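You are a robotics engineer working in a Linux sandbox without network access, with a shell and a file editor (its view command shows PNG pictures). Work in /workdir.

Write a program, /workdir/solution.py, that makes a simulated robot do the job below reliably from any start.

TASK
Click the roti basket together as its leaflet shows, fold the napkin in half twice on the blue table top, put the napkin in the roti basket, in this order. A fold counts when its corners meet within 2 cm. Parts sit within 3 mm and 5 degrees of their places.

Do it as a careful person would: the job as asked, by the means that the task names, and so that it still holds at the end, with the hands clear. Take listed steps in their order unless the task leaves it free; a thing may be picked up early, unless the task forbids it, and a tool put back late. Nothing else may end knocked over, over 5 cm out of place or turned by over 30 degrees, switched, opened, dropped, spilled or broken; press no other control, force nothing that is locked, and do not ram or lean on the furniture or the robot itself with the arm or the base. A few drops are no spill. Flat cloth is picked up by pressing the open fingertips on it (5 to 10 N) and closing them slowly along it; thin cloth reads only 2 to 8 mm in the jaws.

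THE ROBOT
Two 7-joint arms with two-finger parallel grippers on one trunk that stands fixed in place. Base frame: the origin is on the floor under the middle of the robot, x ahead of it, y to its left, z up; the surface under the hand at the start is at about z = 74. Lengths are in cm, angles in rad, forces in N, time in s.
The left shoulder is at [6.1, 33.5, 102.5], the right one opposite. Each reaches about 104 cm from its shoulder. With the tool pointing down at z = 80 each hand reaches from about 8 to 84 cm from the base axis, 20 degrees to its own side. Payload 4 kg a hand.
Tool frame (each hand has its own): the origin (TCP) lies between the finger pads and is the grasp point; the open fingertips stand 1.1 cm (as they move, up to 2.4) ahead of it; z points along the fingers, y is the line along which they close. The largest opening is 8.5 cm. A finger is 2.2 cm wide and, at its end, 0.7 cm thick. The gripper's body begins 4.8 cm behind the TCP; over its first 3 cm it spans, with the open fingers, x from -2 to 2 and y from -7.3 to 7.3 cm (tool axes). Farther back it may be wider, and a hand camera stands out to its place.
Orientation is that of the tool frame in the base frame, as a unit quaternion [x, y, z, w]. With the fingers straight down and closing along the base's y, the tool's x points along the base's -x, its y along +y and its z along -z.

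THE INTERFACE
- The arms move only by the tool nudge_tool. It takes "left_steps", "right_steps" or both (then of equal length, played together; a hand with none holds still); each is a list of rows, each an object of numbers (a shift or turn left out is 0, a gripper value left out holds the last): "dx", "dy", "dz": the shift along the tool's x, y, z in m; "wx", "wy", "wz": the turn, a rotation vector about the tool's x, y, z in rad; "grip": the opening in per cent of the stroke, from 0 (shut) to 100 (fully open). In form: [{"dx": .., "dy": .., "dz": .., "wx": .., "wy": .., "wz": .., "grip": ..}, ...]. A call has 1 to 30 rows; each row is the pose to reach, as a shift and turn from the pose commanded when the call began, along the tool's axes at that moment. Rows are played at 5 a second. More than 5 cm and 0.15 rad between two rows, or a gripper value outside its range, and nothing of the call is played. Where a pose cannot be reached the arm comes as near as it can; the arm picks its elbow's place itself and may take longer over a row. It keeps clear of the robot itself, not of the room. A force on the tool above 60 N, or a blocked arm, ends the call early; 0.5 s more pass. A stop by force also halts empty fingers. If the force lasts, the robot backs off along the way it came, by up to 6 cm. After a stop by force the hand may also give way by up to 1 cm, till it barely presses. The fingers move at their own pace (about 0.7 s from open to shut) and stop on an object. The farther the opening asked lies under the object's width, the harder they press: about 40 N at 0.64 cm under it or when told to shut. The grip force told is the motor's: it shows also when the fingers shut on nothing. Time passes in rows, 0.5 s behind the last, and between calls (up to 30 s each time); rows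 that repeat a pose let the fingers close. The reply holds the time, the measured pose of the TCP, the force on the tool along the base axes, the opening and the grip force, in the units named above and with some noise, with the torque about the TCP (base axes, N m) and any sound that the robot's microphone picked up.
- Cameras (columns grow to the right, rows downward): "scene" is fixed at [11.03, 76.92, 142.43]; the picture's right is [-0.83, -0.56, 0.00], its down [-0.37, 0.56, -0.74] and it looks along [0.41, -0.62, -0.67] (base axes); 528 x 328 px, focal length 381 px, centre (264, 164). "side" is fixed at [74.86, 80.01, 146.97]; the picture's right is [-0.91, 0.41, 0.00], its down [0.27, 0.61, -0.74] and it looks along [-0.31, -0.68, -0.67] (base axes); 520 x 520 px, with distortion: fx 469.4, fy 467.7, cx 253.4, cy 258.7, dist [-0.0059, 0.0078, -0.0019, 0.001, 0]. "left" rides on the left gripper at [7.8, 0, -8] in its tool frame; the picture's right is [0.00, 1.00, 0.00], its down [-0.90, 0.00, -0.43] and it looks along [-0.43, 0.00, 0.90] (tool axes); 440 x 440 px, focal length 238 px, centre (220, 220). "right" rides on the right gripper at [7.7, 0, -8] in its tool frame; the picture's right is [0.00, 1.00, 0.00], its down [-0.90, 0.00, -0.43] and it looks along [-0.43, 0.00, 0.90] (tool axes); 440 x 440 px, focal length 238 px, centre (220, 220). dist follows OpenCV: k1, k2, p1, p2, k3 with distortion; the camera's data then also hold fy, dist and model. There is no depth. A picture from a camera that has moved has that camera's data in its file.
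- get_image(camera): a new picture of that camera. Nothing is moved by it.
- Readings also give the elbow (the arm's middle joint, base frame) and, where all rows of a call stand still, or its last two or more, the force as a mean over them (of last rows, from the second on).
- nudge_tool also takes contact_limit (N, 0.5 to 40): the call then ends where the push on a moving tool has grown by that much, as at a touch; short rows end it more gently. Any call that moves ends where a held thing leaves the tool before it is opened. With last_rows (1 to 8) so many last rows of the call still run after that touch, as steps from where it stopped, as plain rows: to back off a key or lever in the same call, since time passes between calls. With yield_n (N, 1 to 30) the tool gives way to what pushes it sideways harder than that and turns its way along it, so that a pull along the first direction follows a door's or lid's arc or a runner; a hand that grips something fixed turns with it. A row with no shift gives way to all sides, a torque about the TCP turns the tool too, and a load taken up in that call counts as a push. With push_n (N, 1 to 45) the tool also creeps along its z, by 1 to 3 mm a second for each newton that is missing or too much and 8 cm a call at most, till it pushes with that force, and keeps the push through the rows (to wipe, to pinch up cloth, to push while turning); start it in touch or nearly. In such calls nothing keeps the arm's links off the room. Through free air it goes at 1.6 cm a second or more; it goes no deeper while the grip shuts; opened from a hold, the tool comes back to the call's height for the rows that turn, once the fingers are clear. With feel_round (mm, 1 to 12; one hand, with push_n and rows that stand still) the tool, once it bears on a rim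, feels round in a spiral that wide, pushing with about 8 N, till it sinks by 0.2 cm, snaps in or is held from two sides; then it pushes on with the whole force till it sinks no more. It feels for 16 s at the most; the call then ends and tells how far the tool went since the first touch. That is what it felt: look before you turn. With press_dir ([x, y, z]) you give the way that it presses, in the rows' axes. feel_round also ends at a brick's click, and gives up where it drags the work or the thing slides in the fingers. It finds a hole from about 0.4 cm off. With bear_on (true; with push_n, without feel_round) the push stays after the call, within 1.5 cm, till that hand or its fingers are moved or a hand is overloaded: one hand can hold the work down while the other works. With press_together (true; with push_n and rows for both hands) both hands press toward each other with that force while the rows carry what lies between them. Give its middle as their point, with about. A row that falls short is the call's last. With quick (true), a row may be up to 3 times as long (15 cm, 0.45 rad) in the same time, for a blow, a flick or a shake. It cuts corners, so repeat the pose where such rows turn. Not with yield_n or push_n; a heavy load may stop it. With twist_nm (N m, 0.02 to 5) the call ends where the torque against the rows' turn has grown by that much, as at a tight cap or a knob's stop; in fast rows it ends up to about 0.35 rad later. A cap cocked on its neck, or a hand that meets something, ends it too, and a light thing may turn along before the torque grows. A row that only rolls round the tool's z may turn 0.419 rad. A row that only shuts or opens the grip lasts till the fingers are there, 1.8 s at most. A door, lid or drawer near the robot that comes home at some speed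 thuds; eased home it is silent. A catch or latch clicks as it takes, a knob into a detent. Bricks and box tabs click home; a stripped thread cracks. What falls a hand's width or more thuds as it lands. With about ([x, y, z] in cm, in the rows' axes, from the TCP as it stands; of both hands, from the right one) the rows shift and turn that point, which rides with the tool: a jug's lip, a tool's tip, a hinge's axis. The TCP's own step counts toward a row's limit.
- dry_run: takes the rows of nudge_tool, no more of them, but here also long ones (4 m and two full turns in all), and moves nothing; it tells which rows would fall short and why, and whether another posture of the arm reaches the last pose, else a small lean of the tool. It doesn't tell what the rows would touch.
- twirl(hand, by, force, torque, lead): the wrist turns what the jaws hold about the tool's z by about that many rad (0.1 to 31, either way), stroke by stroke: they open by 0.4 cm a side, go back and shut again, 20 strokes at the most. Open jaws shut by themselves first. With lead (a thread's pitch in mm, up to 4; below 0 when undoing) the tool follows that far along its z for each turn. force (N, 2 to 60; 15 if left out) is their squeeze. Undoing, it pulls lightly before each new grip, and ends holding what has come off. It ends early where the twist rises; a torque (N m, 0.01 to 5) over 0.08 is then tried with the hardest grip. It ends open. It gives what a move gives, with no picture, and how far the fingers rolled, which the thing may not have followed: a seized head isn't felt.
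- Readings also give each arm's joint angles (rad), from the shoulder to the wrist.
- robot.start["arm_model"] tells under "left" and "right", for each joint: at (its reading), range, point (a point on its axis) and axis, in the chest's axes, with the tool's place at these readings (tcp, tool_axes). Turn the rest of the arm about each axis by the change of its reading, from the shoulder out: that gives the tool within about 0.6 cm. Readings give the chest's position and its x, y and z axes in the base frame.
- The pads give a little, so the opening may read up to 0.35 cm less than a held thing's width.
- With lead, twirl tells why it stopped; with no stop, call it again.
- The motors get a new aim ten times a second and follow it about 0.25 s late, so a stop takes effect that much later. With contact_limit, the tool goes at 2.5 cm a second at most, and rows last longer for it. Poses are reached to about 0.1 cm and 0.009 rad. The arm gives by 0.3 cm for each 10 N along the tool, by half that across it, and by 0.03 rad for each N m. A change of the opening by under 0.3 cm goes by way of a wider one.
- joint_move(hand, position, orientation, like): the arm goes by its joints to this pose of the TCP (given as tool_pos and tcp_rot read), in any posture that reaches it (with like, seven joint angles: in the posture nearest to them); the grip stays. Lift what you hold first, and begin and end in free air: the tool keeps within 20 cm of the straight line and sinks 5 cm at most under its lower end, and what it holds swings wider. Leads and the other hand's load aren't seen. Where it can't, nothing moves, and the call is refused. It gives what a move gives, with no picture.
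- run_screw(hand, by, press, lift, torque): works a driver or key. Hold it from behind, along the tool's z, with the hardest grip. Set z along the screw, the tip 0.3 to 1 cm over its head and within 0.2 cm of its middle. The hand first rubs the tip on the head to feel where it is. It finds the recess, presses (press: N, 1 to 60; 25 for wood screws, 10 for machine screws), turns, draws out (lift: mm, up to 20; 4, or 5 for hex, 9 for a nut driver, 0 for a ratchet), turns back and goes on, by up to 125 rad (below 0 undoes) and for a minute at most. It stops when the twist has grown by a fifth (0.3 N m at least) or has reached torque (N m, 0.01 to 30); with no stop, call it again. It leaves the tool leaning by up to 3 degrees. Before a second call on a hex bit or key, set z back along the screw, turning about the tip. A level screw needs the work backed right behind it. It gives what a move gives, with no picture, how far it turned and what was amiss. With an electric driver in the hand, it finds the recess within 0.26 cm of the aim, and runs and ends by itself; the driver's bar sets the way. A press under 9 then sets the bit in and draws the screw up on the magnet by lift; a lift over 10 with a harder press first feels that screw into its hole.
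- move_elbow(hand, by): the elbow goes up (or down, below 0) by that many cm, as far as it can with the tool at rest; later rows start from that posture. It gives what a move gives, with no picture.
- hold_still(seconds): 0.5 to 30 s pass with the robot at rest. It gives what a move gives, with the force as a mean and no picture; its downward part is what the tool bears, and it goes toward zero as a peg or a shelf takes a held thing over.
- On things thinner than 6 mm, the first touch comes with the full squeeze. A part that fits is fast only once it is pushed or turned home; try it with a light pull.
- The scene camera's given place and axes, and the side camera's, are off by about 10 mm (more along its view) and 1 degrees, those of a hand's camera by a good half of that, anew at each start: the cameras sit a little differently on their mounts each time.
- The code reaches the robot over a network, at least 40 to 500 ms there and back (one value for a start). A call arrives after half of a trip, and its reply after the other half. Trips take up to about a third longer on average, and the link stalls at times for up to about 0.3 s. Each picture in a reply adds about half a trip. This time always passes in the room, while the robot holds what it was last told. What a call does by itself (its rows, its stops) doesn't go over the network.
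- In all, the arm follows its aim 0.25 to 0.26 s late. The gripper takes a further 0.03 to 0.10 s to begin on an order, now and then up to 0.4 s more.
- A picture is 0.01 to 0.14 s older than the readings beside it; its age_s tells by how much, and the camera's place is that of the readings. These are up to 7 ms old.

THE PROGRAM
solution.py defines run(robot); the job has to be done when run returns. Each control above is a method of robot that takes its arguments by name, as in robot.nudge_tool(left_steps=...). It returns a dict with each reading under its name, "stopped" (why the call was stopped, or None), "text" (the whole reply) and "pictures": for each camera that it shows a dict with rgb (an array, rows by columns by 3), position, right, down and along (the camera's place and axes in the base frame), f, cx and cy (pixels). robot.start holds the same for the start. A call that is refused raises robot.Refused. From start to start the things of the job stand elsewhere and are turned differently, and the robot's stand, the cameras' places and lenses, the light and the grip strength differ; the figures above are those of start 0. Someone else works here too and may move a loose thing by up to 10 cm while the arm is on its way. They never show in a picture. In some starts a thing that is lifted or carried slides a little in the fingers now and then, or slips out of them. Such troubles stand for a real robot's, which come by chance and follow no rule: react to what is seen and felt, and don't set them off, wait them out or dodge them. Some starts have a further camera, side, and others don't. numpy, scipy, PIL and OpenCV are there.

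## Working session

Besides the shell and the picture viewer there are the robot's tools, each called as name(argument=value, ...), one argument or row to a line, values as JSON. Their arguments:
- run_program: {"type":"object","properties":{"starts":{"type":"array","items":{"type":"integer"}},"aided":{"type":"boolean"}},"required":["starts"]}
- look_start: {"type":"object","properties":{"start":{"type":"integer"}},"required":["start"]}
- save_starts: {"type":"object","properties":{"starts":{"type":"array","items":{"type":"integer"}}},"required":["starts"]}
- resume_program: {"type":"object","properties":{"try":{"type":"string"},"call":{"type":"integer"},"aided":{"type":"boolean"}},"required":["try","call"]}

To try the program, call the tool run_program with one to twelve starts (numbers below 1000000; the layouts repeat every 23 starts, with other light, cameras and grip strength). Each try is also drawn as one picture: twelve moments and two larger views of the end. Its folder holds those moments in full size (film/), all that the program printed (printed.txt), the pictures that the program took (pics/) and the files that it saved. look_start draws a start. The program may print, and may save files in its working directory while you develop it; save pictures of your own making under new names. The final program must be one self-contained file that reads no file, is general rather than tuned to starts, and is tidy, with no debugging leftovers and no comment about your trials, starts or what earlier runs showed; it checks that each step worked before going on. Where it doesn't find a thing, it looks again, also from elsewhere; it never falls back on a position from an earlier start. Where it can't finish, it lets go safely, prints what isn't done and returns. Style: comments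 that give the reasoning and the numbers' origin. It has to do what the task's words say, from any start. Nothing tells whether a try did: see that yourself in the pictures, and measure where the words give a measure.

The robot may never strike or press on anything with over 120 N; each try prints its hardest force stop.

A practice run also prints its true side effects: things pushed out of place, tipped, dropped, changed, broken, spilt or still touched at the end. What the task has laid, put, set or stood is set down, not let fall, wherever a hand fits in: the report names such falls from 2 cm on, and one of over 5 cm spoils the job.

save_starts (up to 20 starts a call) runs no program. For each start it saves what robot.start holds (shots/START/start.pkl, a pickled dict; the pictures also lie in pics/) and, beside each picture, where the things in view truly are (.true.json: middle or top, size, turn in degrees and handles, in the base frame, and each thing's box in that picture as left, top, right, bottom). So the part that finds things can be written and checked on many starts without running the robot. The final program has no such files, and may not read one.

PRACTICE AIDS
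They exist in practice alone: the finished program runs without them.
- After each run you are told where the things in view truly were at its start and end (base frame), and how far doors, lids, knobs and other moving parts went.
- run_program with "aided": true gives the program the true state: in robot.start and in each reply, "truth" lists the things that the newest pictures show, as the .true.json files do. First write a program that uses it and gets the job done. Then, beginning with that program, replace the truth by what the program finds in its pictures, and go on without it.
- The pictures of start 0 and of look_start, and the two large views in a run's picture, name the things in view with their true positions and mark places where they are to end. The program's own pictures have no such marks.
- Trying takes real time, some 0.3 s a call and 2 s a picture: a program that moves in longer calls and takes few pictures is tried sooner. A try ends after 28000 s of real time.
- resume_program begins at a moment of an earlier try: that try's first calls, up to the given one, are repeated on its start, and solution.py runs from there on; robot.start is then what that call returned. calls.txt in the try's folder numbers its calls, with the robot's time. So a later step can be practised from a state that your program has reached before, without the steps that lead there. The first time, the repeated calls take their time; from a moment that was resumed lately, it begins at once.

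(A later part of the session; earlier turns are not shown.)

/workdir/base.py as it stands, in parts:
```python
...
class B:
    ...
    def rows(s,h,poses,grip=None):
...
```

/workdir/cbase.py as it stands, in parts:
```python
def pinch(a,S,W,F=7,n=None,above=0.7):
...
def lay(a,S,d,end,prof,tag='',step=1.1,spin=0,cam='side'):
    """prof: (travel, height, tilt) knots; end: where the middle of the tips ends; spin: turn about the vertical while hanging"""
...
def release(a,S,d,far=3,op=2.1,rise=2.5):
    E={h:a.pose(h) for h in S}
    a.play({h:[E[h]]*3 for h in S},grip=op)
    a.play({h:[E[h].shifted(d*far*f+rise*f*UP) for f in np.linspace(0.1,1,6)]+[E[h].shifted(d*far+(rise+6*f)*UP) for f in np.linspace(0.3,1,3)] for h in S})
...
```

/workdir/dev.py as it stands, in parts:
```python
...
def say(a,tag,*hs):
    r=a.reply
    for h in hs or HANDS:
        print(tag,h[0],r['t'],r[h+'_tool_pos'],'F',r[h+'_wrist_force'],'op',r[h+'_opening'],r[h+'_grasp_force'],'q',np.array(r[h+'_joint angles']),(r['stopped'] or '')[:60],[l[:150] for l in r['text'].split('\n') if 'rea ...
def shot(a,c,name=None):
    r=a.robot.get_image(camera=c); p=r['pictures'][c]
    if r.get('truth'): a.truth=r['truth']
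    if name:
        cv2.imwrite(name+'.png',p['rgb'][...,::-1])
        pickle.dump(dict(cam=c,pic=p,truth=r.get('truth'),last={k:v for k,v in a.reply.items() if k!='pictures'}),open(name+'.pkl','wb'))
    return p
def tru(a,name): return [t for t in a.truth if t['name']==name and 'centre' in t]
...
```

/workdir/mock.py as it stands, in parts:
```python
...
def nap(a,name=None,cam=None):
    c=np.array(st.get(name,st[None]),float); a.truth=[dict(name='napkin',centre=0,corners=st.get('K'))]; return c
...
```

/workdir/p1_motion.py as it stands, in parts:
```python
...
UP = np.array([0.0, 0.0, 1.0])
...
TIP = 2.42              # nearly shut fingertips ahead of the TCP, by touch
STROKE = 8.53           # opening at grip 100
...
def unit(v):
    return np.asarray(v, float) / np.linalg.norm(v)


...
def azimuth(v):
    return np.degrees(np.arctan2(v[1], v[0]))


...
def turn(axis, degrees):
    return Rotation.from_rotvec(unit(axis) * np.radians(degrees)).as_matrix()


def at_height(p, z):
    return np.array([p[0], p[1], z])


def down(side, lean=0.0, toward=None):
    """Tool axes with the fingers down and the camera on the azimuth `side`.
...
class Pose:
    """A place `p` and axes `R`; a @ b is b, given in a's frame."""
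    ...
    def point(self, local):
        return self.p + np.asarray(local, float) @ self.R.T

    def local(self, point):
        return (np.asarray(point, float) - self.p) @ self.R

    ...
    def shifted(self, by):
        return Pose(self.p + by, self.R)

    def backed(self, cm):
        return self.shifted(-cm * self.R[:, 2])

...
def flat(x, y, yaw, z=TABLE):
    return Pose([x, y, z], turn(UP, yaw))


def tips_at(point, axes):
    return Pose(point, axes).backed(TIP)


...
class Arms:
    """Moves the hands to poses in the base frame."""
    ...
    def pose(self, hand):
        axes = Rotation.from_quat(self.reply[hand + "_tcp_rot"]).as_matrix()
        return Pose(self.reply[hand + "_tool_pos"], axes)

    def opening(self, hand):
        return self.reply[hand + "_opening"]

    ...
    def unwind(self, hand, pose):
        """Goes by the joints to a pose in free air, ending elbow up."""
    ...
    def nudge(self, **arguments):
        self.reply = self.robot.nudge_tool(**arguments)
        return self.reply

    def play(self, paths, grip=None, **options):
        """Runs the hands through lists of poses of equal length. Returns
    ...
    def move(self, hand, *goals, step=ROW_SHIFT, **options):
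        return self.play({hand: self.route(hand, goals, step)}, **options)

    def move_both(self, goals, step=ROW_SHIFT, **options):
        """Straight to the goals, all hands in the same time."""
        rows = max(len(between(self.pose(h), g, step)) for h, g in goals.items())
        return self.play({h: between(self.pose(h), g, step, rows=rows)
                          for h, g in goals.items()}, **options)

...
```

run_program(
  starts=[5,28,51,74,97,120,143,166,189,212,235,258],
  aided=true,
)

```text
start 5: the program ran to its end; ended at 305 s after 116 calls; force stops 0; side effects: none; picture: runs/024_start5/film.png
truly, at the start (base frame, cm): roti basket middle [50.5, -26.1, 76.2], turned -97.0 degrees; steam grid middle [44.1, 32.6, 74.8], turned -93.0 degrees; steam grid middle [46.0, 51.4, 74.8], turned 115.0 degrees; basket handle middle [63.0, 43.8, 77.2], turned -90.0 degrees; rim trim middle [33.7, -25.5, 74.6], turned -94.0 degrees; basket handle middle [63.0, 36.8, 77.2], turned -90.0 degrees; rim trim middle [73.1, -18.4, 74.6], turned 63.0 degrees; napkin middle [52.6, 7.2, 74.0], its own corners [[36.2, 22.2, 74.1], [37.6, -8.0, 74.1], [68.0, -7.3, 74.2], [66.6, 23.0, 74.1]], 100% lying open; blue table top top [65.0, 3.3, 74.0], turned -90.0 degrees; roti basket top [50.5, -26.1, 75.2], turned -97.0 degrees; roti basket leaflet middle [83.1, 13.9, 87.3], turned -92.0 degrees
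truly, at the end (base frame, cm): roti basket middle [50.5, -26.1, 76.2], turned -97.0 degrees; steam grid middle [44.1, 32.6, 74.8], turned -93.0 degrees; steam grid middle [46.0, 51.4, 74.8], turned 115.0 degrees; basket handle middle [63.0, 43.8, 77.2], turned -90.0 degrees; rim trim middle [33.7, -25.5, 74.6], turned -94.0 degrees; basket handle middle [63.0, 36.8, 77.2], turned -90.0 degrees; rim trim middle [73.1, -18.4, 74.6], turned 63.0 degrees; napkin middle [46.6, 11.2, 74.5], its own corners [[53.6, 19.2, 74.1], [54.0, 17.8, 74.4], [52.3, 19.9, 74.1], [53.2, 18.5, 74.2]], 27% lying open; blue table top top [65.0, 3.3, 74.0], turned -90.0 degrees; roti basket leaflet middle [83.1, 13.9, 87.3], turned -92.0 degrees

start 28: the program ran to its end; ended at 321 s after 116 calls; force stops 0; side effects: none; picture: runs/024_start28/film.png
truly, at the start (base frame, cm): roti basket middle [50.5, -26.1, 76.2], turned -97.0 degrees; steam grid middle [44.1, 32.6, 74.8], turned -93.0 degrees; steam grid middle [46.0, 51.4, 74.8], turned 115.0 degrees; basket handle middle [63.0, 43.8, 77.2], turned -90.0 degrees; rim trim middle [33.7, -25.5, 74.6], turned -94.0 degrees; basket handle middle [63.0, 36.8, 77.2], turned -90.0 degrees; rim trim middle [73.1, -18.4, 74.6], turned 63.0 degrees; napkin middle [52.6, 7.2, 74.0], its own corners [[36.2, 22.2, 74.1], [37.6, -8.0, 74.1], [68.0, -7.3, 74.2], [66.6, 23.0, 74.1]], 100% lying open; blue table top top [65.0, 3.3, 74.0], turned -90.0 degrees; roti basket top [50.5, -26.1, 75.2], turned -97.0 degrees
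truly, at the end (base frame, cm): roti basket middle [50.5, -26.1, 76.2], turned -97.0 degrees; steam grid middle [44.1, 32.6, 74.8], turned -93.0 degrees; steam grid middle [46.0, 51.4, 74.8], turned 115.0 degrees; basket handle middle [63.0, 43.8, 77.2], turned -90.0 degrees; rim trim middle [33.7, -25.5, 74.6], turned -94.0 degrees; basket handle middle [63.0, 36.8, 77.2], turned -90.0 degrees; rim trim middle [73.1, -18.4, 74.6], turned 63.0 degrees; napkin middle [47.3, 5.3, 74.5], its own corners [[50.8, 1.9, 74.1], [52.9, 19.7, 74.4], [52.2, 20.1, 74.1], [50.0, 1.5, 74.1]], 45% lying open; blue table top top [65.0, 3.3, 74.0], turned -90.0 degrees; roti basket top [50.5, -26.1, 75.2], turned -97.0 degrees; roti basket leaflet middle [83.1, 13.9, 87.3], turned -92.0 degrees

start 51: the program ran to its end; ended at 303 s after 116 calls; force stops 0; side effects: none; picture: runs/024_start51/film.png
truly, at the start (base frame, cm): roti basket middle [50.4, -26.1, 76.2], turned -97.0 degrees; steam grid middle [44.1, 32.6, 74.8], turned -93.0 degrees; steam grid middle [46.0, 51.3, 74.8], turned 115.0 degrees; basket handle middle [63.0, 43.7, 77.2], turned -90.0 degrees; rim trim middle [33.7, -25.5, 74.6], turned -94.0 degrees; basket handle middle [63.0, 36.8, 77.2], turned -90.0 degrees; rim trim middle [73.1, -18.4, 74.6], turned 63.0 degrees; napkin middle [52.6, 7.2, 74.0], its own corners [[36.3, 22.2, 74.1], [37.6, -8.1, 74.1], [68.0, -7.3, 74.2], [66.6, 22.9, 74.1]], 100% lying open; blue table top top [65.0, 3.3, 74.0], turned -90.0 degrees; roti basket top [50.4, -26.1, 75.2], turned -97.0 degrees; roti basket leaflet middle [83.1, 13.9, 87.3], turned -92.0 degrees
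truly, at the end (base frame, cm): roti basket middle [50.4, -26.1, 76.2], turned -97.0 degrees; steam grid middle [44.1, 32.6, 74.8], turned -93.0 degrees; steam grid middle [46.0, 51.3, 74.8], turned 115.0 degrees; basket handle middle [63.0, 43.7, 77.2], turned -90.0 degrees; rim trim middle [33.7, -25.5, 74.6], turned -94.0 degrees; basket handle middle [63.0, 36.8, 77.2], turned -90.0 degrees; rim trim middle [73.1, -18.4, 74.6], turned 63.0 degrees; napkin middle [48.4, 6.7, 74.6], its own corners [[51.1, 6.0, 74.1], [52.6, 21.3, 74.7], [51.9, 20.9, 74.1], [50.7, 5.4, 74.1]], 42% lying open; blue table top top [65.0, 3.3, 74.0], turned -90.0 degrees; roti basket leaflet middle [83.1, 13.9, 87.3], turned -92.0 degrees

start 74: the program ran to its end; ended at 318 s after 116 calls; force stops 0; side effects: none; picture: runs/024_start74/film.png
truly, at the start (base frame, cm): roti basket middle [50.5, -26.1, 76.2], turned -97.0 degrees; steam grid middle [44.1, 32.6, 74.8], turned -93.0 degrees; steam grid middle [46.0, 51.4, 74.8], turned 115.0 degrees; basket handle middle [63.0, 43.8, 77.2], turned -90.0 degrees; rim trim middle [33.7, -25.5, 74.6], turned -94.0 degrees; basket handle middle [63.0, 36.8, 77.2], turned -90.0 degrees; rim trim middle [73.1, -18.4, 74.6], turned 63.0 degrees; napkin middle [52.6, 7.2, 74.0], its own corners [[36.2, 22.2, 74.1], [37.6, -8.0, 74.1], [68.0, -7.3, 74.2], [66.6, 23.0, 74.1]], 100% lying open; blue table top top [65.0, 3.3, 74.0], turned -90.0 degrees; roti basket top [50.5, -26.1, 75.2], turned -97.0 degrees; roti basket leaflet middle [83.1, 13.9, 87.3], turned -92.0 degrees
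truly, at the end (base frame, cm): roti basket middle [50.5, -26.1, 76.2], turned -97.0 degrees; steam grid middle [44.1, 32.6, 74.8], turned -93.0 degrees; steam grid middle [46.0, 51.4, 74.8], turned 115.0 degrees; basket handle middle [63.0, 43.8, 77.2], turned -90.0 degrees; rim trim middle [33.7, -25.5, 74.6], turned -94.0 degrees; basket handle middle [63.0, 36.8, 77.2], turned -90.0 degrees; rim trim middle [73.1, -18.4, 74.6], turned 63.0 degrees; napkin middle [47.6, 5.5, 74.8], its own corners [[47.2, -0.5, 74.1], [53.4, 19.4, 74.4], [50.9, 13.0, 74.5], [46.5, 0.0, 74.1]], 43% lying open; blue table top top [65.0, 3.3, 74.0], turned -90.0 degrees; roti basket top [50.5, -26.1, 75.2], turned -97.0 degrees; roti basket leaflet middle [83.1, 13.9, 87.3], turned -92.0 degrees

start 97: the program ran to its end; ended at 319 s after 116 calls; force stops 0; side effects: none; picture: runs/024_start97/film.png
truly, at the start (base frame, cm): roti basket middle [50.5, -26.1, 76.2], turned -97.0 degrees; steam grid middle [44.1, 32.6, 74.8], turned -93.0 degrees; steam grid middle [46.0, 51.4, 74.8], turned 115.0 degrees; basket handle middle [63.0, 43.8, 77.2], turned -90.0 degrees; rim trim middle [33.7, -25.5, 74.6], turned -94.0 degrees; basket handle middle [63.0, 36.8, 77.2], turned -90.0 degrees; rim trim middle [73.1, -18.4, 74.6], turned 63.0 degrees; napkin middle [52.6, 7.2, 74.0], its own corners [[36.2, 22.2, 74.1], [37.6, -8.0, 74.1], [68.0, -7.3, 74.2], [66.6, 23.0, 74.1]], 100% lying open; blue table top top [65.0, 3.3, 74.0], turned -90.0 degrees; roti basket top [50.5, -26.1, 75.2], turned -97.0 degrees; roti basket leaflet middle [83.1, 13.9, 87.3], turned -92.0 degrees
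truly, at the end (base frame, cm): roti basket middle [50.5, -26.1, 76.2], turned -97.0 degrees; steam grid middle [44.1, 32.6, 74.8], turned -93.0 degrees; steam grid middle [46.0, 51.4, 74.8], turned 115.0 degrees; basket handle middle [63.0, 43.8, 77.2], turned -90.0 degrees; rim trim middle [33.7, -25.5, 74.6], turned -94.0 degrees; basket handle middle [63.0, 36.8, 77.2], turned -90.0 degrees; rim trim middle [73.1, -18.4, 74.6], turned 63.0 degrees; napkin middle [47.0, 4.8, 74.6], its own corners [[51.4, -0.5, 74.1], [53.0, 17.0, 75.2], [51.9, 20.4, 74.1], [50.0, -0.4, 74.1]], 47% lying open; blue table top top [65.0, 3.3, 74.0], turned -90.0 degrees; roti basket top [50.5, -26.1, 75.2], turned -97.0 degrees; roti basket leaflet middle [83.1, 13.9, 87.3], turned -92.0 degrees

start 120: the program ran to its end; ended at 337 s after 116 calls; force stops 0; side effects: none; picture: runs/024_start120/film.png
truly, at the start (base frame, cm): roti basket middle [50.5, -26.1, 76.2], turned -97.0 degrees; steam grid middle [44.1, 32.6, 74.8], turned -93.0 degrees; steam grid middle [46.0, 51.4, 74.8], turned 115.0 degrees; basket handle middle [63.0, 43.8, 77.2], turned -90.0 degrees; rim trim middle [33.7, -25.5, 74.6], turned -94.0 degrees; basket handle middle [63.0, 36.8, 77.2], turned -90.0 degrees; rim trim middle [73.1, -18.4, 74.6], turned 63.0 degrees; napkin middle [52.6, 7.2, 74.0], its own corners [[36.2, 22.2, 74.1], [37.6, -8.0, 74.1], [68.0, -7.3, 74.2], [66.6, 23.0, 74.1]], 100% lying open; blue table top top [65.0, 3.3, 74.0], turned -90.0 degrees; roti basket top [50.5, -26.1, 75.2], turned -97.0 degrees; roti basket leaflet middle [83.1, 13.9, 87.3], turned -92.0 degrees
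truly, at the end (base frame, cm): roti basket middle [50.5, -26.1, 76.2], turned -97.0 degrees; steam grid middle [44.1, 32.6, 74.8], turned -93.0 degrees; steam grid middle [46.0, 51.4, 74.8], turned 115.0 degrees; basket handle middle [63.0, 43.8, 77.2], turned -90.0 degrees; rim trim middle [33.7, -25.5, 74.6], turned -94.0 degrees; basket handle middle [63.0, 36.8, 77.2], turned -90.0 degrees; rim trim middle [73.1, -18.4, 74.6], turned 63.0 degrees; napkin middle [47.1, 5.4, 74.8], its own corners [[47.0, 2.1, 74.1], [53.5, 18.1, 75.0], [51.8, 17.6, 74.1], [46.7, 1.6, 74.1]], 41% lying open; blue table top top [65.0, 3.3, 74.0], turned -90.0 degrees; roti basket top [50.5, -26.1, 75.2], turned -97.0 degrees; roti basket leaflet middle [83.1, 13.9, 87.3], turned -92.0 degrees

start 143: the program ran to its end; ended at 320 s after 115 calls; force stops 0; side effects: none; picture: runs/024_start143/film.png
truly, at the start (base frame, cm): roti basket middle [50.5, -26.1, 76.2], turned -97.0 degrees; steam grid middle [44.1, 32.6, 74.8], turned -93.0 degrees; steam grid middle [46.0, 51.4, 74.8], turned 115.0 degrees; basket handle middle [63.0, 43.8, 77.2], turned -90.0 degrees; rim trim middle [33.7, -25.5, 74.6], turned -94.0 degrees; basket handle middle [63.0, 36.8, 77.2], turned -90.0 degrees; rim trim middle [73.1, -18.4, 74.6], turned 63.0 degrees; napkin middle [52.6, 7.2, 74.0], its own corners [[36.2, 22.2, 74.1], [37.6, -8.0, 74.1], [68.0, -7.3, 74.2], [66.6, 23.0, 74.1]], 100% lying open; blue table top top [65.0, 3.3, 74.0], turned -90.0 degrees; roti basket top [50.5, -26.1, 75.2], turned -97.0 degrees; roti basket leaflet middle [83.1, 13.9, 87.3], turned -92.0 degrees
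truly, at the end (base frame, cm): roti basket middle [50.5, -26.1, 76.2], turned -97.0 degrees; steam grid middle [44.1, 32.6, 74.8], turned -93.0 degrees; steam grid middle [46.0, 51.4, 74.8], turned 115.0 degrees; basket handle middle [63.0, 43.8, 77.2], turned -90.0 degrees; rim trim middle [33.7, -25.5, 74.6], turned -94.0 degrees; basket handle middle [63.0, 36.8, 77.2], turned -90.0 degrees; rim trim middle [73.1, -18.4, 74.6], turned 63.0 degrees; napkin middle [48.0, 8.4, 75.0], its own corners [[42.3, 9.0, 74.1], [52.9, 15.1, 75.3], [53.5, 17.8, 74.1], [51.9, 11.8, 74.1]], 26% lying open; blue table top top [65.0, 3.3, 74.0], turned -90.0 degrees; roti basket top [50.5, -26.1, 75.2], turned -97.0 degrees; roti basket leaflet middle [83.1, 13.9, 87.3], turned -92.0 degrees

start 166: the program ran to its end; ended at 328 s after 116 calls; force stops 0; side effects: none; picture: runs/024_start166/film.png
truly, at the start (base frame, cm): roti basket middle [50.4, -26.1, 76.2], turned -97.0 degrees; steam grid middle [44.1, 32.6, 74.8], turned -93.0 degrees; steam grid middle [46.0, 51.3, 74.8], turned 115.0 degrees; basket handle middle [63.0, 43.7, 77.2], turned -90.0 degrees; rim trim middle [33.7, -25.5, 74.6], turned -94.0 degrees; basket handle middle [63.0, 36.8, 77.2], turned -90.0 degrees; rim trim middle [73.1, -18.4, 74.6], turned 63.0 degrees; napkin middle [52.6, 7.2, 74.0], its own corners [[36.3, 22.2, 74.1], [37.6, -8.1, 74.1], [68.0, -7.3, 74.2], [66.6, 22.9, 74.1]], 100% lying open; blue table top top [65.0, 3.3, 74.0], turned -90.0 degrees; roti basket top [50.4, -26.1, 75.2], turned -97.0 degrees; roti basket leaflet middle [83.1, 13.9, 87.3], turned -92.0 degrees
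truly, at the end (base frame, cm): roti basket middle [50.4, -26.1, 76.2], turned -97.0 degrees; steam grid middle [44.1, 32.6, 74.8], turned -93.0 degrees; steam grid middle [46.0, 51.3, 74.8], turned 115.0 degrees; basket handle middle [63.0, 43.7, 77.2], turned -90.0 degrees; rim trim middle [33.7, -25.5, 74.6], turned -94.0 degrees; basket handle middle [63.0, 36.8, 77.2], turned -90.0 degrees; rim trim middle [73.1, -18.4, 74.6], turned 63.0 degrees; napkin middle [47.9, 5.1, 74.6], its own corners [[47.6, -1.4, 74.1], [53.6, 16.7, 75.4], [52.3, 20.9, 74.1], [47.1, 0.0, 74.1]], 45% lying open; blue table top top [65.0, 3.3, 74.0], turned -90.0 degrees; roti basket leaflet middle [83.1, 13.9, 87.3], turned -92.0 degrees

start 189: the program ran to its end; ended at 345 s after 116 calls; force stops 0; side effects: none; picture: runs/024_start189/film.png
truly, at the start (base frame, cm): roti basket middle [50.4, -26.1, 76.2], turned -97.0 degrees; steam grid middle [44.1, 32.6, 74.8], turned -93.0 degrees; steam grid middle [46.0, 51.3, 74.8], turned 115.0 degrees; basket handle middle [63.0, 43.7, 77.2], turned -90.0 degrees; rim trim middle [33.7, -25.5, 74.6], turned -94.0 degrees; basket handle middle [63.0, 36.8, 77.2], turned -90.0 degrees; rim trim middle [73.1, -18.4, 74.6], turned 63.0 degrees; napkin middle [52.6, 7.2, 74.0], its own corners [[36.3, 22.2, 74.1], [37.6, -8.1, 74.1], [68.0, -7.3, 74.2], [66.6, 22.9, 74.1]], 100% lying open; blue table top top [65.0, 3.3, 74.0], turned -90.0 degrees; roti basket top [50.4, -26.1, 75.2], turned -97.0 degrees
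truly, at the end (base frame, cm): roti basket middle [50.4, -26.1, 76.2], turned -97.0 degrees; steam grid middle [44.1, 32.6, 74.8], turned -93.0 degrees; steam grid middle [46.0, 51.3, 74.8], turned 115.0 degrees; basket handle middle [63.0, 43.7, 77.2], turned -90.0 degrees; rim trim middle [33.7, -25.5, 74.6], turned -94.0 degrees; basket handle middle [63.0, 36.8, 77.2], turned -90.0 degrees; rim trim middle [73.1, -18.4, 74.6], turned 63.0 degrees; napkin middle [47.7, 17.4, 75.2], its own corners [[48.1, 21.5, 74.1], [54.2, 16.4, 74.3], [42.4, 8.8, 74.1], [60.3, 13.7, 74.6]], 36% lying open; blue table top top [65.0, 3.3, 74.0], turned -90.0 degrees; roti basket top [50.4, -26.1, 75.2], turned -97.0 degrees; roti basket leaflet middle [83.1, 13.9, 87.3], turned -92.0 degrees

start 212: the program ran to its end; ended at 329 s after 116 calls; force stops 0; side effects: none; picture: runs/024_start212/film.png
truly, at the start (base frame, cm): roti basket middle [50.5, -26.1, 76.2], turned -97.0 degrees; steam grid middle [44.1, 32.6, 74.8], turned -93.0 degrees; steam grid middle [46.0, 51.4, 74.8], turned 115.0 degrees; basket handle middle [63.0, 43.8, 77.2], turned -90.0 degrees; rim trim middle [33.7, -25.5, 74.6], turned -94.0 degrees; basket handle middle [63.0, 36.8, 77.2], turned -90.0 degrees; rim trim middle [73.1, -18.4, 74.6], turned 63.0 degrees; napkin middle [52.6, 7.2, 74.0], its own corners [[36.2, 22.2, 74.1], [37.6, -8.0, 74.1], [68.0, -7.3, 74.2], [66.6, 23.0, 74.1]], 100% lying open; blue table top top [65.0, 3.3, 74.0], turned -90.0 degrees; roti basket top [50.5, -26.1, 75.2], turned -97.0 degrees; roti basket leaflet middle [83.1, 13.9, 87.3], turned -92.0 degrees
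truly, at the end (base frame, cm): roti basket middle [50.5, -26.1, 76.2], turned -97.0 degrees; steam grid middle [44.1, 32.6, 74.8], turned -93.0 degrees; steam grid middle [46.0, 51.4, 74.8], turned 115.0 degrees; basket handle middle [63.0, 43.8, 77.2], turned -90.0 degrees; rim trim middle [33.7, -25.5, 74.6], turned -94.0 degrees; basket handle middle [63.0, 36.8, 77.2], turned -90.0 degrees; rim trim middle [73.1, -18.4, 74.6], turned 63.0 degrees; napkin middle [46.5, 11.2, 74.5], its own corners [[53.5, 19.2, 74.1], [54.0, 18.0, 74.3], [52.9, 19.2, 74.1], [51.5, 19.0, 74.1]], 27% lying open; blue table top top [65.0, 3.3, 74.0], turned -90.0 degrees; roti basket top [50.5, -26.1, 75.2], turned -97.0 degrees; roti basket leaflet middle [83.1, 13.9, 87.3], turned -92.0 degrees

start 235: the program ran to its end; ended at 300 s after 116 calls; force stops 0; side effects: none; picture: runs/024_start235/film.png
truly, at the start (base frame, cm): roti basket middle [50.5, -26.1, 76.2], turned -97.0 degrees; steam grid middle [44.1, 32.6, 74.8], turned -93.0 degrees; steam grid middle [46.0, 51.4, 74.8], turned 115.0 degrees; basket handle middle [63.0, 43.8, 77.2], turned -90.0 degrees; rim trim middle [33.7, -25.5, 74.6], turned -94.0 degrees; basket handle middle [63.0, 36.8, 77.2], turned -90.0 degrees; rim trim middle [73.1, -18.4, 74.6], turned 63.0 degrees; napkin middle [52.6, 7.2, 74.0], its own corners [[36.2, 22.2, 74.1], [37.6, -8.0, 74.1], [68.0, -7.3, 74.2], [66.6, 23.0, 74.1]], 100% lying open; blue table top top [65.0, 3.3, 74.0], turned -90.0 degrees; roti basket top [50.5, -26.1, 75.2], turned -97.0 degrees
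truly, at the end (base frame, cm): roti basket middle [50.5, -26.1, 76.2], turned -97.0 degrees; steam grid middle [44.1, 32.6, 74.8], turned -93.0 degrees; steam grid middle [46.0, 51.4, 74.8], turned 115.0 degrees; basket handle middle [63.0, 43.8, 77.2], turned -90.0 degrees; rim trim middle [33.7, -25.5, 74.6], turned -94.0 degrees; basket handle middle [63.0, 36.8, 77.2], turned -90.0 degrees; rim trim middle [73.1, -18.4, 74.6], turned 63.0 degrees; napkin middle [46.7, 4.8, 74.5], its own corners [[50.7, -1.5, 74.1], [53.4, 17.2, 74.1], [52.2, 20.2, 74.1], [49.7, -0.2, 74.1]], 45% lying open; blue table top top [65.0, 3.3, 74.0], turned -90.0 degrees; roti basket top [50.5, -26.1, 75.2], turned -97.0 degrees; roti basket leaflet middle [83.1, 13.9, 87.3], turned -92.0 degrees

start 258: the program ran to its end; ended at 313 s after 116 calls; force stops 0; side effects: none; picture: runs/024_start258/film.png
truly, at the start (base frame, cm): roti basket middle [50.5, -26.1, 76.2], turned -97.0 degrees; steam grid middle [44.1, 32.6, 74.8], turned -93.0 degrees; steam grid middle [46.0, 51.4, 74.8], turned 115.0 degrees; basket handle middle [63.0, 43.8, 77.2], turned -90.0 degrees; rim trim middle [33.7, -25.5, 74.6], turned -94.0 degrees; basket handle middle [63.0, 36.8, 77.2], turned -90.0 degrees; rim trim middle [73.1, -18.4, 74.6], turned 63.0 degrees; napkin middle [52.6, 7.2, 74.0], its own corners [[36.2, 22.2, 74.1], [37.6, -8.0, 74.1], [68.0, -7.3, 74.2], [66.6, 23.0, 74.1]], 100% lying open; blue table top top [65.0, 3.3, 74.0], turned -90.0 degrees; roti basket top [50.5, -26.1, 75.2], turned -97.0 degrees; roti basket leaflet middle [83.1, 13.9, 87.3], turned -92.0 degrees
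truly, at the end (base frame, cm): roti basket middle [50.5, -26.1, 76.2], turned -97.0 degrees; steam grid middle [44.1, 32.6, 74.8], turned -93.0 degrees; steam grid middle [46.0, 51.4, 74.8], turned 115.0 degrees; basket handle middle [63.0, 43.8, 77.2], turned -90.0 degrees; rim trim middle [33.7, -25.5, 74.6], turned -94.0 degrees; basket handle middle [63.0, 36.8, 77.2], turned -90.0 degrees; rim trim middle [73.1, -18.4, 74.6], turned 63.0 degrees; napkin middle [47.7, 5.6, 74.7], its own corners [[55.1, -1.7, 74.1], [52.9, 15.4, 75.2], [51.8, 21.0, 74.1], [52.3, -0.4, 74.1]], 43% lying open; blue table top top [65.0, 3.3, 74.0], turned -90.0 degrees; roti basket leaflet middle [83.1, 13.9, 87.3], turned -92.0 degrees
```

```bash
cd /workdir && cat > r8.py <<'E'
import glob,sys,numpy as np
f=lambda x:'('+' '.join('%4.1f'%v for v in x)+')'
R=[np.array(l.split()[1:],float) for d in glob.glob(f'runs/{sys.argv[1]}_*') for l in open(d+'/log.txt') if l.startswith('RES')]
R.sort(key=lambda r:r[2])
for r in R:
    c1=r[7:19].reshape(4,3)[:,:2]; c2=r[19:31].reshape(4,3)[:,:2]
    ok=np.linalg.norm(c1[0]-[53.7,19])<2.5 and np.linalg.norm(c1[0]-c1[3])<2
    if ok: print('%2d %d H%.1f p%.1f s%.1f l%3d op%.2f'%tuple(r[:7]),'f1 C-B',f(c1[2]-c1[1]),'A-D',f(c2[0]-c2[3]),'B-A',f(c2[1]-c2[0]),'C-B',f(c2[2]-c2[1]),'%.1f'%max(np.linalg.norm(a-b) for a in c2 for b in c2))
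E
python r8.py 024
```

```text
11 0 H3.3 p1.4 s1.3 l 11 op0.17 f1 C-B ( 0.4 -0.3) A-D ( 0.5  0.3) B-A ( 0.6 -0.7) C-B (-1.4  1.4) 2.0
 2 0 H3.4 p1.0 s2.1 l-14 op0.20 f1 C-B ( 0.3 -0.2) A-D ( 0.6  0.4) B-A ( 0.8 -1.3) C-B (-1.3  1.5) 2.0
 0 3 H4.1 p1.4 s1.6 l  5 op0.19 f1 C-B ( 0.2 -0.8) A-D ( 0.4  0.5) B-A ( 0.4 -0.7) C-B (-1.8  2.1) 2.8
 1 1 H4.1 p1.0 s2.3 l 25 op0.19 f1 C-B ( 0.3 -0.6) A-D ( 0.4  0.4) B-A ( 0.3 -0.4) C-B (-1.5  1.7) 2.3
 3 0 H4.2 p0.7 s0.5 l 25 op0.21 f1 C-B ( 0.3 -0.1) A-D ( 0.4  0.5) B-A ( 0.3 -0.3) C-B (-1.6  1.6) 2.3
 2 3 H4.4 p1.4 s1.9 l  2 op0.20 f1 C-B ( 0.4 -0.5) A-D ( 0.4  0.4) B-A ( 0.1 -0.4) C-B (-1.7  1.8) 2.5
 4 1 H4.6 p1.4 s1.9 l 16 op0.16 f1 C-B ( 0.5 -0.3) A-D ( 0.4  0.2) B-A ( 0.3 -0.5) C-B (-1.4  1.6) 2.1
 5 1 H4.7 p1.4 s0.5 l 26 op0.20 f1 C-B ( 0.2 -0.7) A-D ( 0.5  0.4) B-A ( 0.7 -0.7) C-B (-1.7  1.7) 2.4
 9 2 H5.3 p1.0 s2.5 l 33 op0.16 f1 C-B ( 0.6 -0.2) A-D ( 1.7  0.1) B-A (-1.1 -0.3) C-B (-1.1  1.4) 2.5
 9 3 H5.4 p1.0 s1.7 l-20 op0.16 f1 C-B ( 0.8 -0.8) A-D ( 0.8  0.7) B-A ( 0.7 -1.6) C-B (-1.6  2.2) 2.7
 9 0 H5.5 p0.7 s1.9 l-11 op0.15 f1 C-B ( 0.3 -0.4) A-D ( 0.4  0.3) B-A ( 0.5 -0.9) C-B (-1.4  1.7) 2.2
 2 2 H5.6 p1.0 s0.6 l-27 op0.20 f1 C-B ( 0.4 -0.6) A-D ( 0.4  0.4) B-A (-0.5 -0.1) C-B (-0.8  1.5) 2.0
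 9 1 H5.8 p1.4 s0.5 l-24 op0.16 f1 C-B ( 0.6 -0.3) A-D ( 0.6  0.3) B-A (-0.1 -0.6) C-B (-1.4  1.7) 2.2
 0 4 H5.8 p1.4 s2.5 l  0 op0.19 f1 C-B ( 0.2 -1.0) A-D ( 0.4  0.7) B-A ( 0.3 -1.3) C-B (-1.8  2.3) 2.9
 5 0 H6.0 p1.4 s0.2 l  0 op0.20 f1 C-B ( 0.2 -0.4) A-D ( 0.5  0.3) B-A ( 0.6 -0.9) C-B (-1.5  1.6) 2.2
 7 0 H6.1 p1.4 s1.3 l 16 op0.16 f1 C-B ( 0.3 -0.2) A-D ( 0.5  0.4) B-A ( 0.6 -0.6) C-B (-0.6  0.9) 1.1
 2 1 H6.3 p1.0 s1.2 l 27 op0.20 f1 C-B ( 0.3 -0.5) A-D ( 0.5  0.3) B-A (-0.1 -0.2) C-B (-1.4  1.4) 2.0
11 1 H6.7 p0.7 s0.3 l 20 op0.17 f1 C-B ( 0.7 -0.5) A-D ( 0.5  0.3) B-A ( 0.1 -0.8) C-B (-1.2  1.9) 2.2
 0 5 H6.7 p1.0 s1.2 l 34 op0.19 f1 C-B ( 0.2 -0.9) A-D ( 0.3  0.7) B-A ( 0.5 -1.4) C-B (-1.7  2.1) 2.7
 0 0 H7.1 p0.7 s0.7 l-31 op0.19 f1 C-B ( 0.2 -0.4) A-D ( 0.3  0.4) B-A (-0.2 -0.5) C-B (-1.0  1.6) 1.9
 4 0 H7.1 p1.0 s0.5 l-26 op0.16 f1 C-B ( 0.2 -0.4) A-D ( 0.4  0.5) B-A ( 0.2 -0.5) C-B (-0.9  1.4) 1.7
 0 2 H7.5 p0.7 s0.5 l 33 op0.19 f1 C-B ( 0.3 -0.9) A-D ( 0.3  0.6) B-A ( 0.4 -1.0) C-B (-1.6  2.0) 2.6
 2 4 H7.6 p1.4 s2.3 l-23 op0.20 f1 C-B ( 0.3 -0.3) A-D ( 0.8  0.3) B-A (-0.2 -0.2) C-B (-1.2  1.3) 1.8
10 0 H7.6 p1.0 s1.8 l  0 op0.18 f1 C-B ( 1.7 -0.8) A-D ( 0.4  0.6) B-A (-0.6 -0.3) C-B (-0.3  1.7) 2.1
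 1 0 H7.7 p1.4 s2.0 l  6 op0.19 f1 C-B ( 0.2 -0.7) A-D (-0.6  0.7) B-A ( 1.3 -1.5) C-B (-1.2  1.8) 2.2
 0 1 H7.9 p1.0 s1.5 l 20 op0.19 f1 C-B ( 0.2 -0.8) A-D ( 0.4  0.5) B-A (-0.2 -1.1) C-B (-1.2  1.9) 2.2
 6 0 H7.9 p1.0 s0.3 l -2 op0.16 f1 C-B ( 0.3 -0.4) A-D ( 0.4  0.4) B-A ( 0.2 -0.7) C-B (-1.1  1.3) 1.7
```

```bash
cd /workdir
python - <<'E'
import json,numpy as np
for n in range(23):
    t=[x for x in json.load(open(f'/workdir/shots/{n}/pics/000_scene.true.json')) if x['name']=='napkin'] if 0 else None
import glob
f=glob.glob('/workdir/shots/0/**/*.true.json',recursive=True); print(f[:2]); 
for n in range(0,23,2):
    for g in glob.glob(f'/workdir/shots/{n}/**/*.true.json',recursive=True):
        j=json.load(open(g)); j=j if isinstance(j,list) else j.get('things',j)
        t=[x for x in j if x['name']=='napkin' and 'own_corners' in x]
        if t:
            c=np.array(t[0]['own_corners']); N=np.linalg.norm; print(n,np.round([N(c[0]-c[1]),N(c[1]-c[2]),N(c[2]-c[3]),N(c[3]-c[0]),N(c[0]-c[2]),N(c[1]-c[3])],1),c[0]); break
E
cat >> cbase.py <<'E'
def start_fold(a,O):
    a.unwind('left',Pose([48,24,92],down(60))); a.unwind('right',Pose([48,-12,92],down(-60)))
    A,B,C,D=nap(a)
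    ml,mr=(A+D)/2,(B+C)/2; u=unit(at_height(ml-mr,0)); yaw=azimuth(u); d=np.cross(UP,u)
    S={'left':tips_at(ml-3*u,down(yaw)),'right':tips_at(mr+3*u,down(yaw+180))}
    a.move_both({h:S[h].shifted(5*UP) for h in S},grip=4.4)
    pinch(a,S,4.4,n=12)
    lay(a,S,d,O,[(0,17,0),(21,0.6,0)]); release(a,['left'],d)
    a.move('left',Pose([42,42,92],down(80))); nap(a,'f1')
    return u,d,S['right'].R,np.linalg.norm(ml-mr)/2-3
def scoop(a,h,e,inw,th,b,o=1.0,F=6,pin=1):
    """e: point on the nose; inw: direction into the cloth"""
    W=(b+o)/np.cos(np.radians(th)); Rr=down(azimuth(inw)-90,th,azimuth(inw)); c=Rr[:,1]*np.sign(Rr[:,1]@inw)
    tip=lambda w:np.interp(w/STROKE*100,[20,35,60,100],[2.42,2.35,2.06,1.08])
    def at(w,adv,z): return Pose(at_height(e,74+z+0.7*np.sin(np.radians(th)))+inw*(adv-o)+c*w/2,Rr).backed(tip(w))
    a.move(h,at(W,0,7),grip=W); a.move(h,at(W,0,1.2),step=2)
    a.nudge(**{h+'_steps':[{}]*8},push_n=F)
    P0=at(W,0,0); ws=list(np.linspace(W,0,int(W/0.34)+1))+[0]*4; rows=[]
    for w,w2 in zip([W]+ws[:-1],ws):
        q=P0.local(at(w2,(W-w2)*np.cos(np.radians(th))*pin,0).p-(tip(W)-tip(w2))*Rr[:,2]*0)
        rows.append({'grip':100*w/STROKE,'dy':q[1]/100,'dz':q[2]/100})
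    a.nudge(**{h+'_steps':rows},push_n=F); say(a,'pinched',h)
    return a.pose(h)
E
cat > c9.py <<'E'
def main(robot,k):
    a=Arms(robot); O=np.array([41,3,74.]); u,d,R0,r=start_fold(a,O); h='right'
    def at(t,z,dr=0,sp=0): return tips_at(O+turn(UP,t)@(-u)*(np.sqrt(r*r-max(0,z-1.6)**2)+dr)+z*UP,turn(UP,t+sp)@R0)
    def go(*K,n=5,**kw):
        K=[np.r_[x,0,0][:4] for x in K]
        a.play({h:[at(*(k0+f*(k1-k0))) for k0,k1 in zip(K,K[1:]) for f in np.linspace(0,1,2+int(max(abs(k1[0]-k0[0])/n,abs(k1[1]-k0[1])/(n/4),abs(k1[2]-k0[2])/0.5,abs(k1[3]-k0[3])/7)))[1:]]},**kw)
    E=(180,1.6)
    POST=[[(192,2),E],[(205,3),(190,2),E],[(180,7),E],[(180,10.5),(180,7),E],[(160,6),(140,9),(160,6),E],[(155,2.5),E],[(180,1.6,3),(180,1.6,0)],
          [(180,1.6,0,35),(180,1.6,0,-35),E],[(180,6),(180,2),(180,6),(180,2),(180,6),E],[(195,7),(185,4),E],[(180,4,-4),E],[(150,11),(165,8),E]]
    for rep in range(3):
        j=(k+4*rep)%12
        go((0,0.7),(15,4),(45,6),(135,6),(165,4),E,n=6); c1=nap(a,f'a{rep}')
        if j==8: a.play({h:[at(180,z) for z in (5,1.6,5,1.6,5,1.6,5,1.6,1.6)]})
        else: go(E,*POST[j])
        c2=nap(a,f'b{rep}'); print('RES',j,k,rep,*c1.ravel(),*c2.ravel())
        if rep<2: go(E,(165,4),(135,6),(45,6),(15,4),(0,1),(-10,1),(0,0.7),n=7)
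    release(a,[h],d); c1=nap(a,'f2'); a.move(h,Pose(O-d*8+12*UP,down(0)),grip=0)
    F=down(0); N=O-d*10; j=12+k%4
    def line(*K,**kw): a.move(h,*[tips_at(p,F) for p in K],step=0.8,**kw)
    if j==12: line(N-3*u+4*UP,N-3*u+1.5*UP,N+4*u+1.3*UP,N+4*u+5*UP)
    if j==13: line(N-3*u+4*UP,N-3*u+1.0*UP,N+2*u+0.9*UP,N+2*u+5*UP)
    if j==14:
        line(N+9*u+4*UP,N+9*u+1.5*UP); a.nudge(right_steps=[{}]*8,push_n=2); P=a.pose(h)
        a.play({h:[P.shifted((u+d)*1.3*f) for f in np.linspace(0.1,1,8)]},push_n=2); a.move(h,a.pose(h).shifted(5*UP))
    if j==15: line(N+1*u+5*UP,N+1*u+0.6*UP,N+1*u+5*UP)
    c2=nap(a,'f2b'); print('RES',j,k,3,*c1.ravel(),*c2.ravel())
    K=np.array(tru(a,'napkin')[0]['corners']); nose=np.sort((K-O)@u)[:2].mean(); print('K',K.tolist(),nose)
    th=(0,12,30)[k%3]; b=(3,4.5)[k//3%2]; H=(7,9)[k//6]
    P=scoop(a,h,O-d*5.5+nose*u,u,th,b); nap(a,'pin3'); t0=P.point([0,0,TIP]); op=a.opening(h)
    Bk=flat(50.5,-26.1,-97); w=Bk.R[:,0]; T=lambda s,z,th:tips_at(Bk.point([s,0,z]),down(-7,th,83))
    a.move(h,P.shifted(3*UP-2*u),T(-18,H-1,th),T(-12,H,th),step=1.2); nap(a,'rim3')
    a.move(h,T(-4,H-0.5,th/2),T(2,5,0),T(6,2.5,0),step=1.2); nap(a,'laid3')
    a.move(h,T(6,2.5,0),T(6,2.5,0),grip=2.5); a.move(h,T(7,5,0),T(7,12,0),step=1); c3=nap(a,'f3'); shot(a,h,'f3r')
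    print('RES',100+th+b/10,H,op,*c2.ravel(),*c3.ravel())
E
cat p1_motion.py dev.py cbase.py c9.py > solution.py
for k in 1 2 7 11; do python mock.py 5 $k "{None:[[36.2,22.2,74],[37.6,-8,74],[68,-7.3,74],[66.6,23,74]],'K':[[39,2,74],[54,2,74],[54,19,74],[39,19,74]]}" | grep -v '^RES\|^K'; done
```

```text
['/workdir/shots/0/pics/000_side.true.json', '/workdir/shots/0/pics/000_scene.true.json']
0 [30.2 30.4 30.3 30.4 43.4 42.4] [41.2 12.2 74.1]
2 [30.1 30.3 30.2 30.3 43.2 42.4] [39.9 16.9 74.9]
4 [30.3 30.4 30.2 30.3 43.3 42.4] [36.3  7.2 74.1]
6 [30.2 30.3 30.2 30.4 43.3 42.4] [50.6 20.5 74.1]
8 [30.3 30.3 30.3 30.3 43.3 42.4] [39.5  8.2 74.1]
10 [30.2 30.4 30.3 30.4 43.4 42.4] [31.2 12.2 74.1]
12 [30.2 30.4 30.3 30.3 43.3 42.4] [36.3  7.2 74.1]
14 [30.2 30.4 30.3 30.4 43.4 42.4] [41.2 12.2 74.1]
16 [30.2 30.3 30.2 30.4 43.3 42.3] [40.  14.2 74.1]
18 [30.3 30.4 30.2 30.3 43.3 42.4] [31.3  7.2 74.1]
20 [30.2 30.4 30.3 30.4 43.4 42.4] [31.2 17.2 74.1]
22 [30.3 30.4 30.2 30.3 43.3 42.4] [41.3 12.2 74.1]
```

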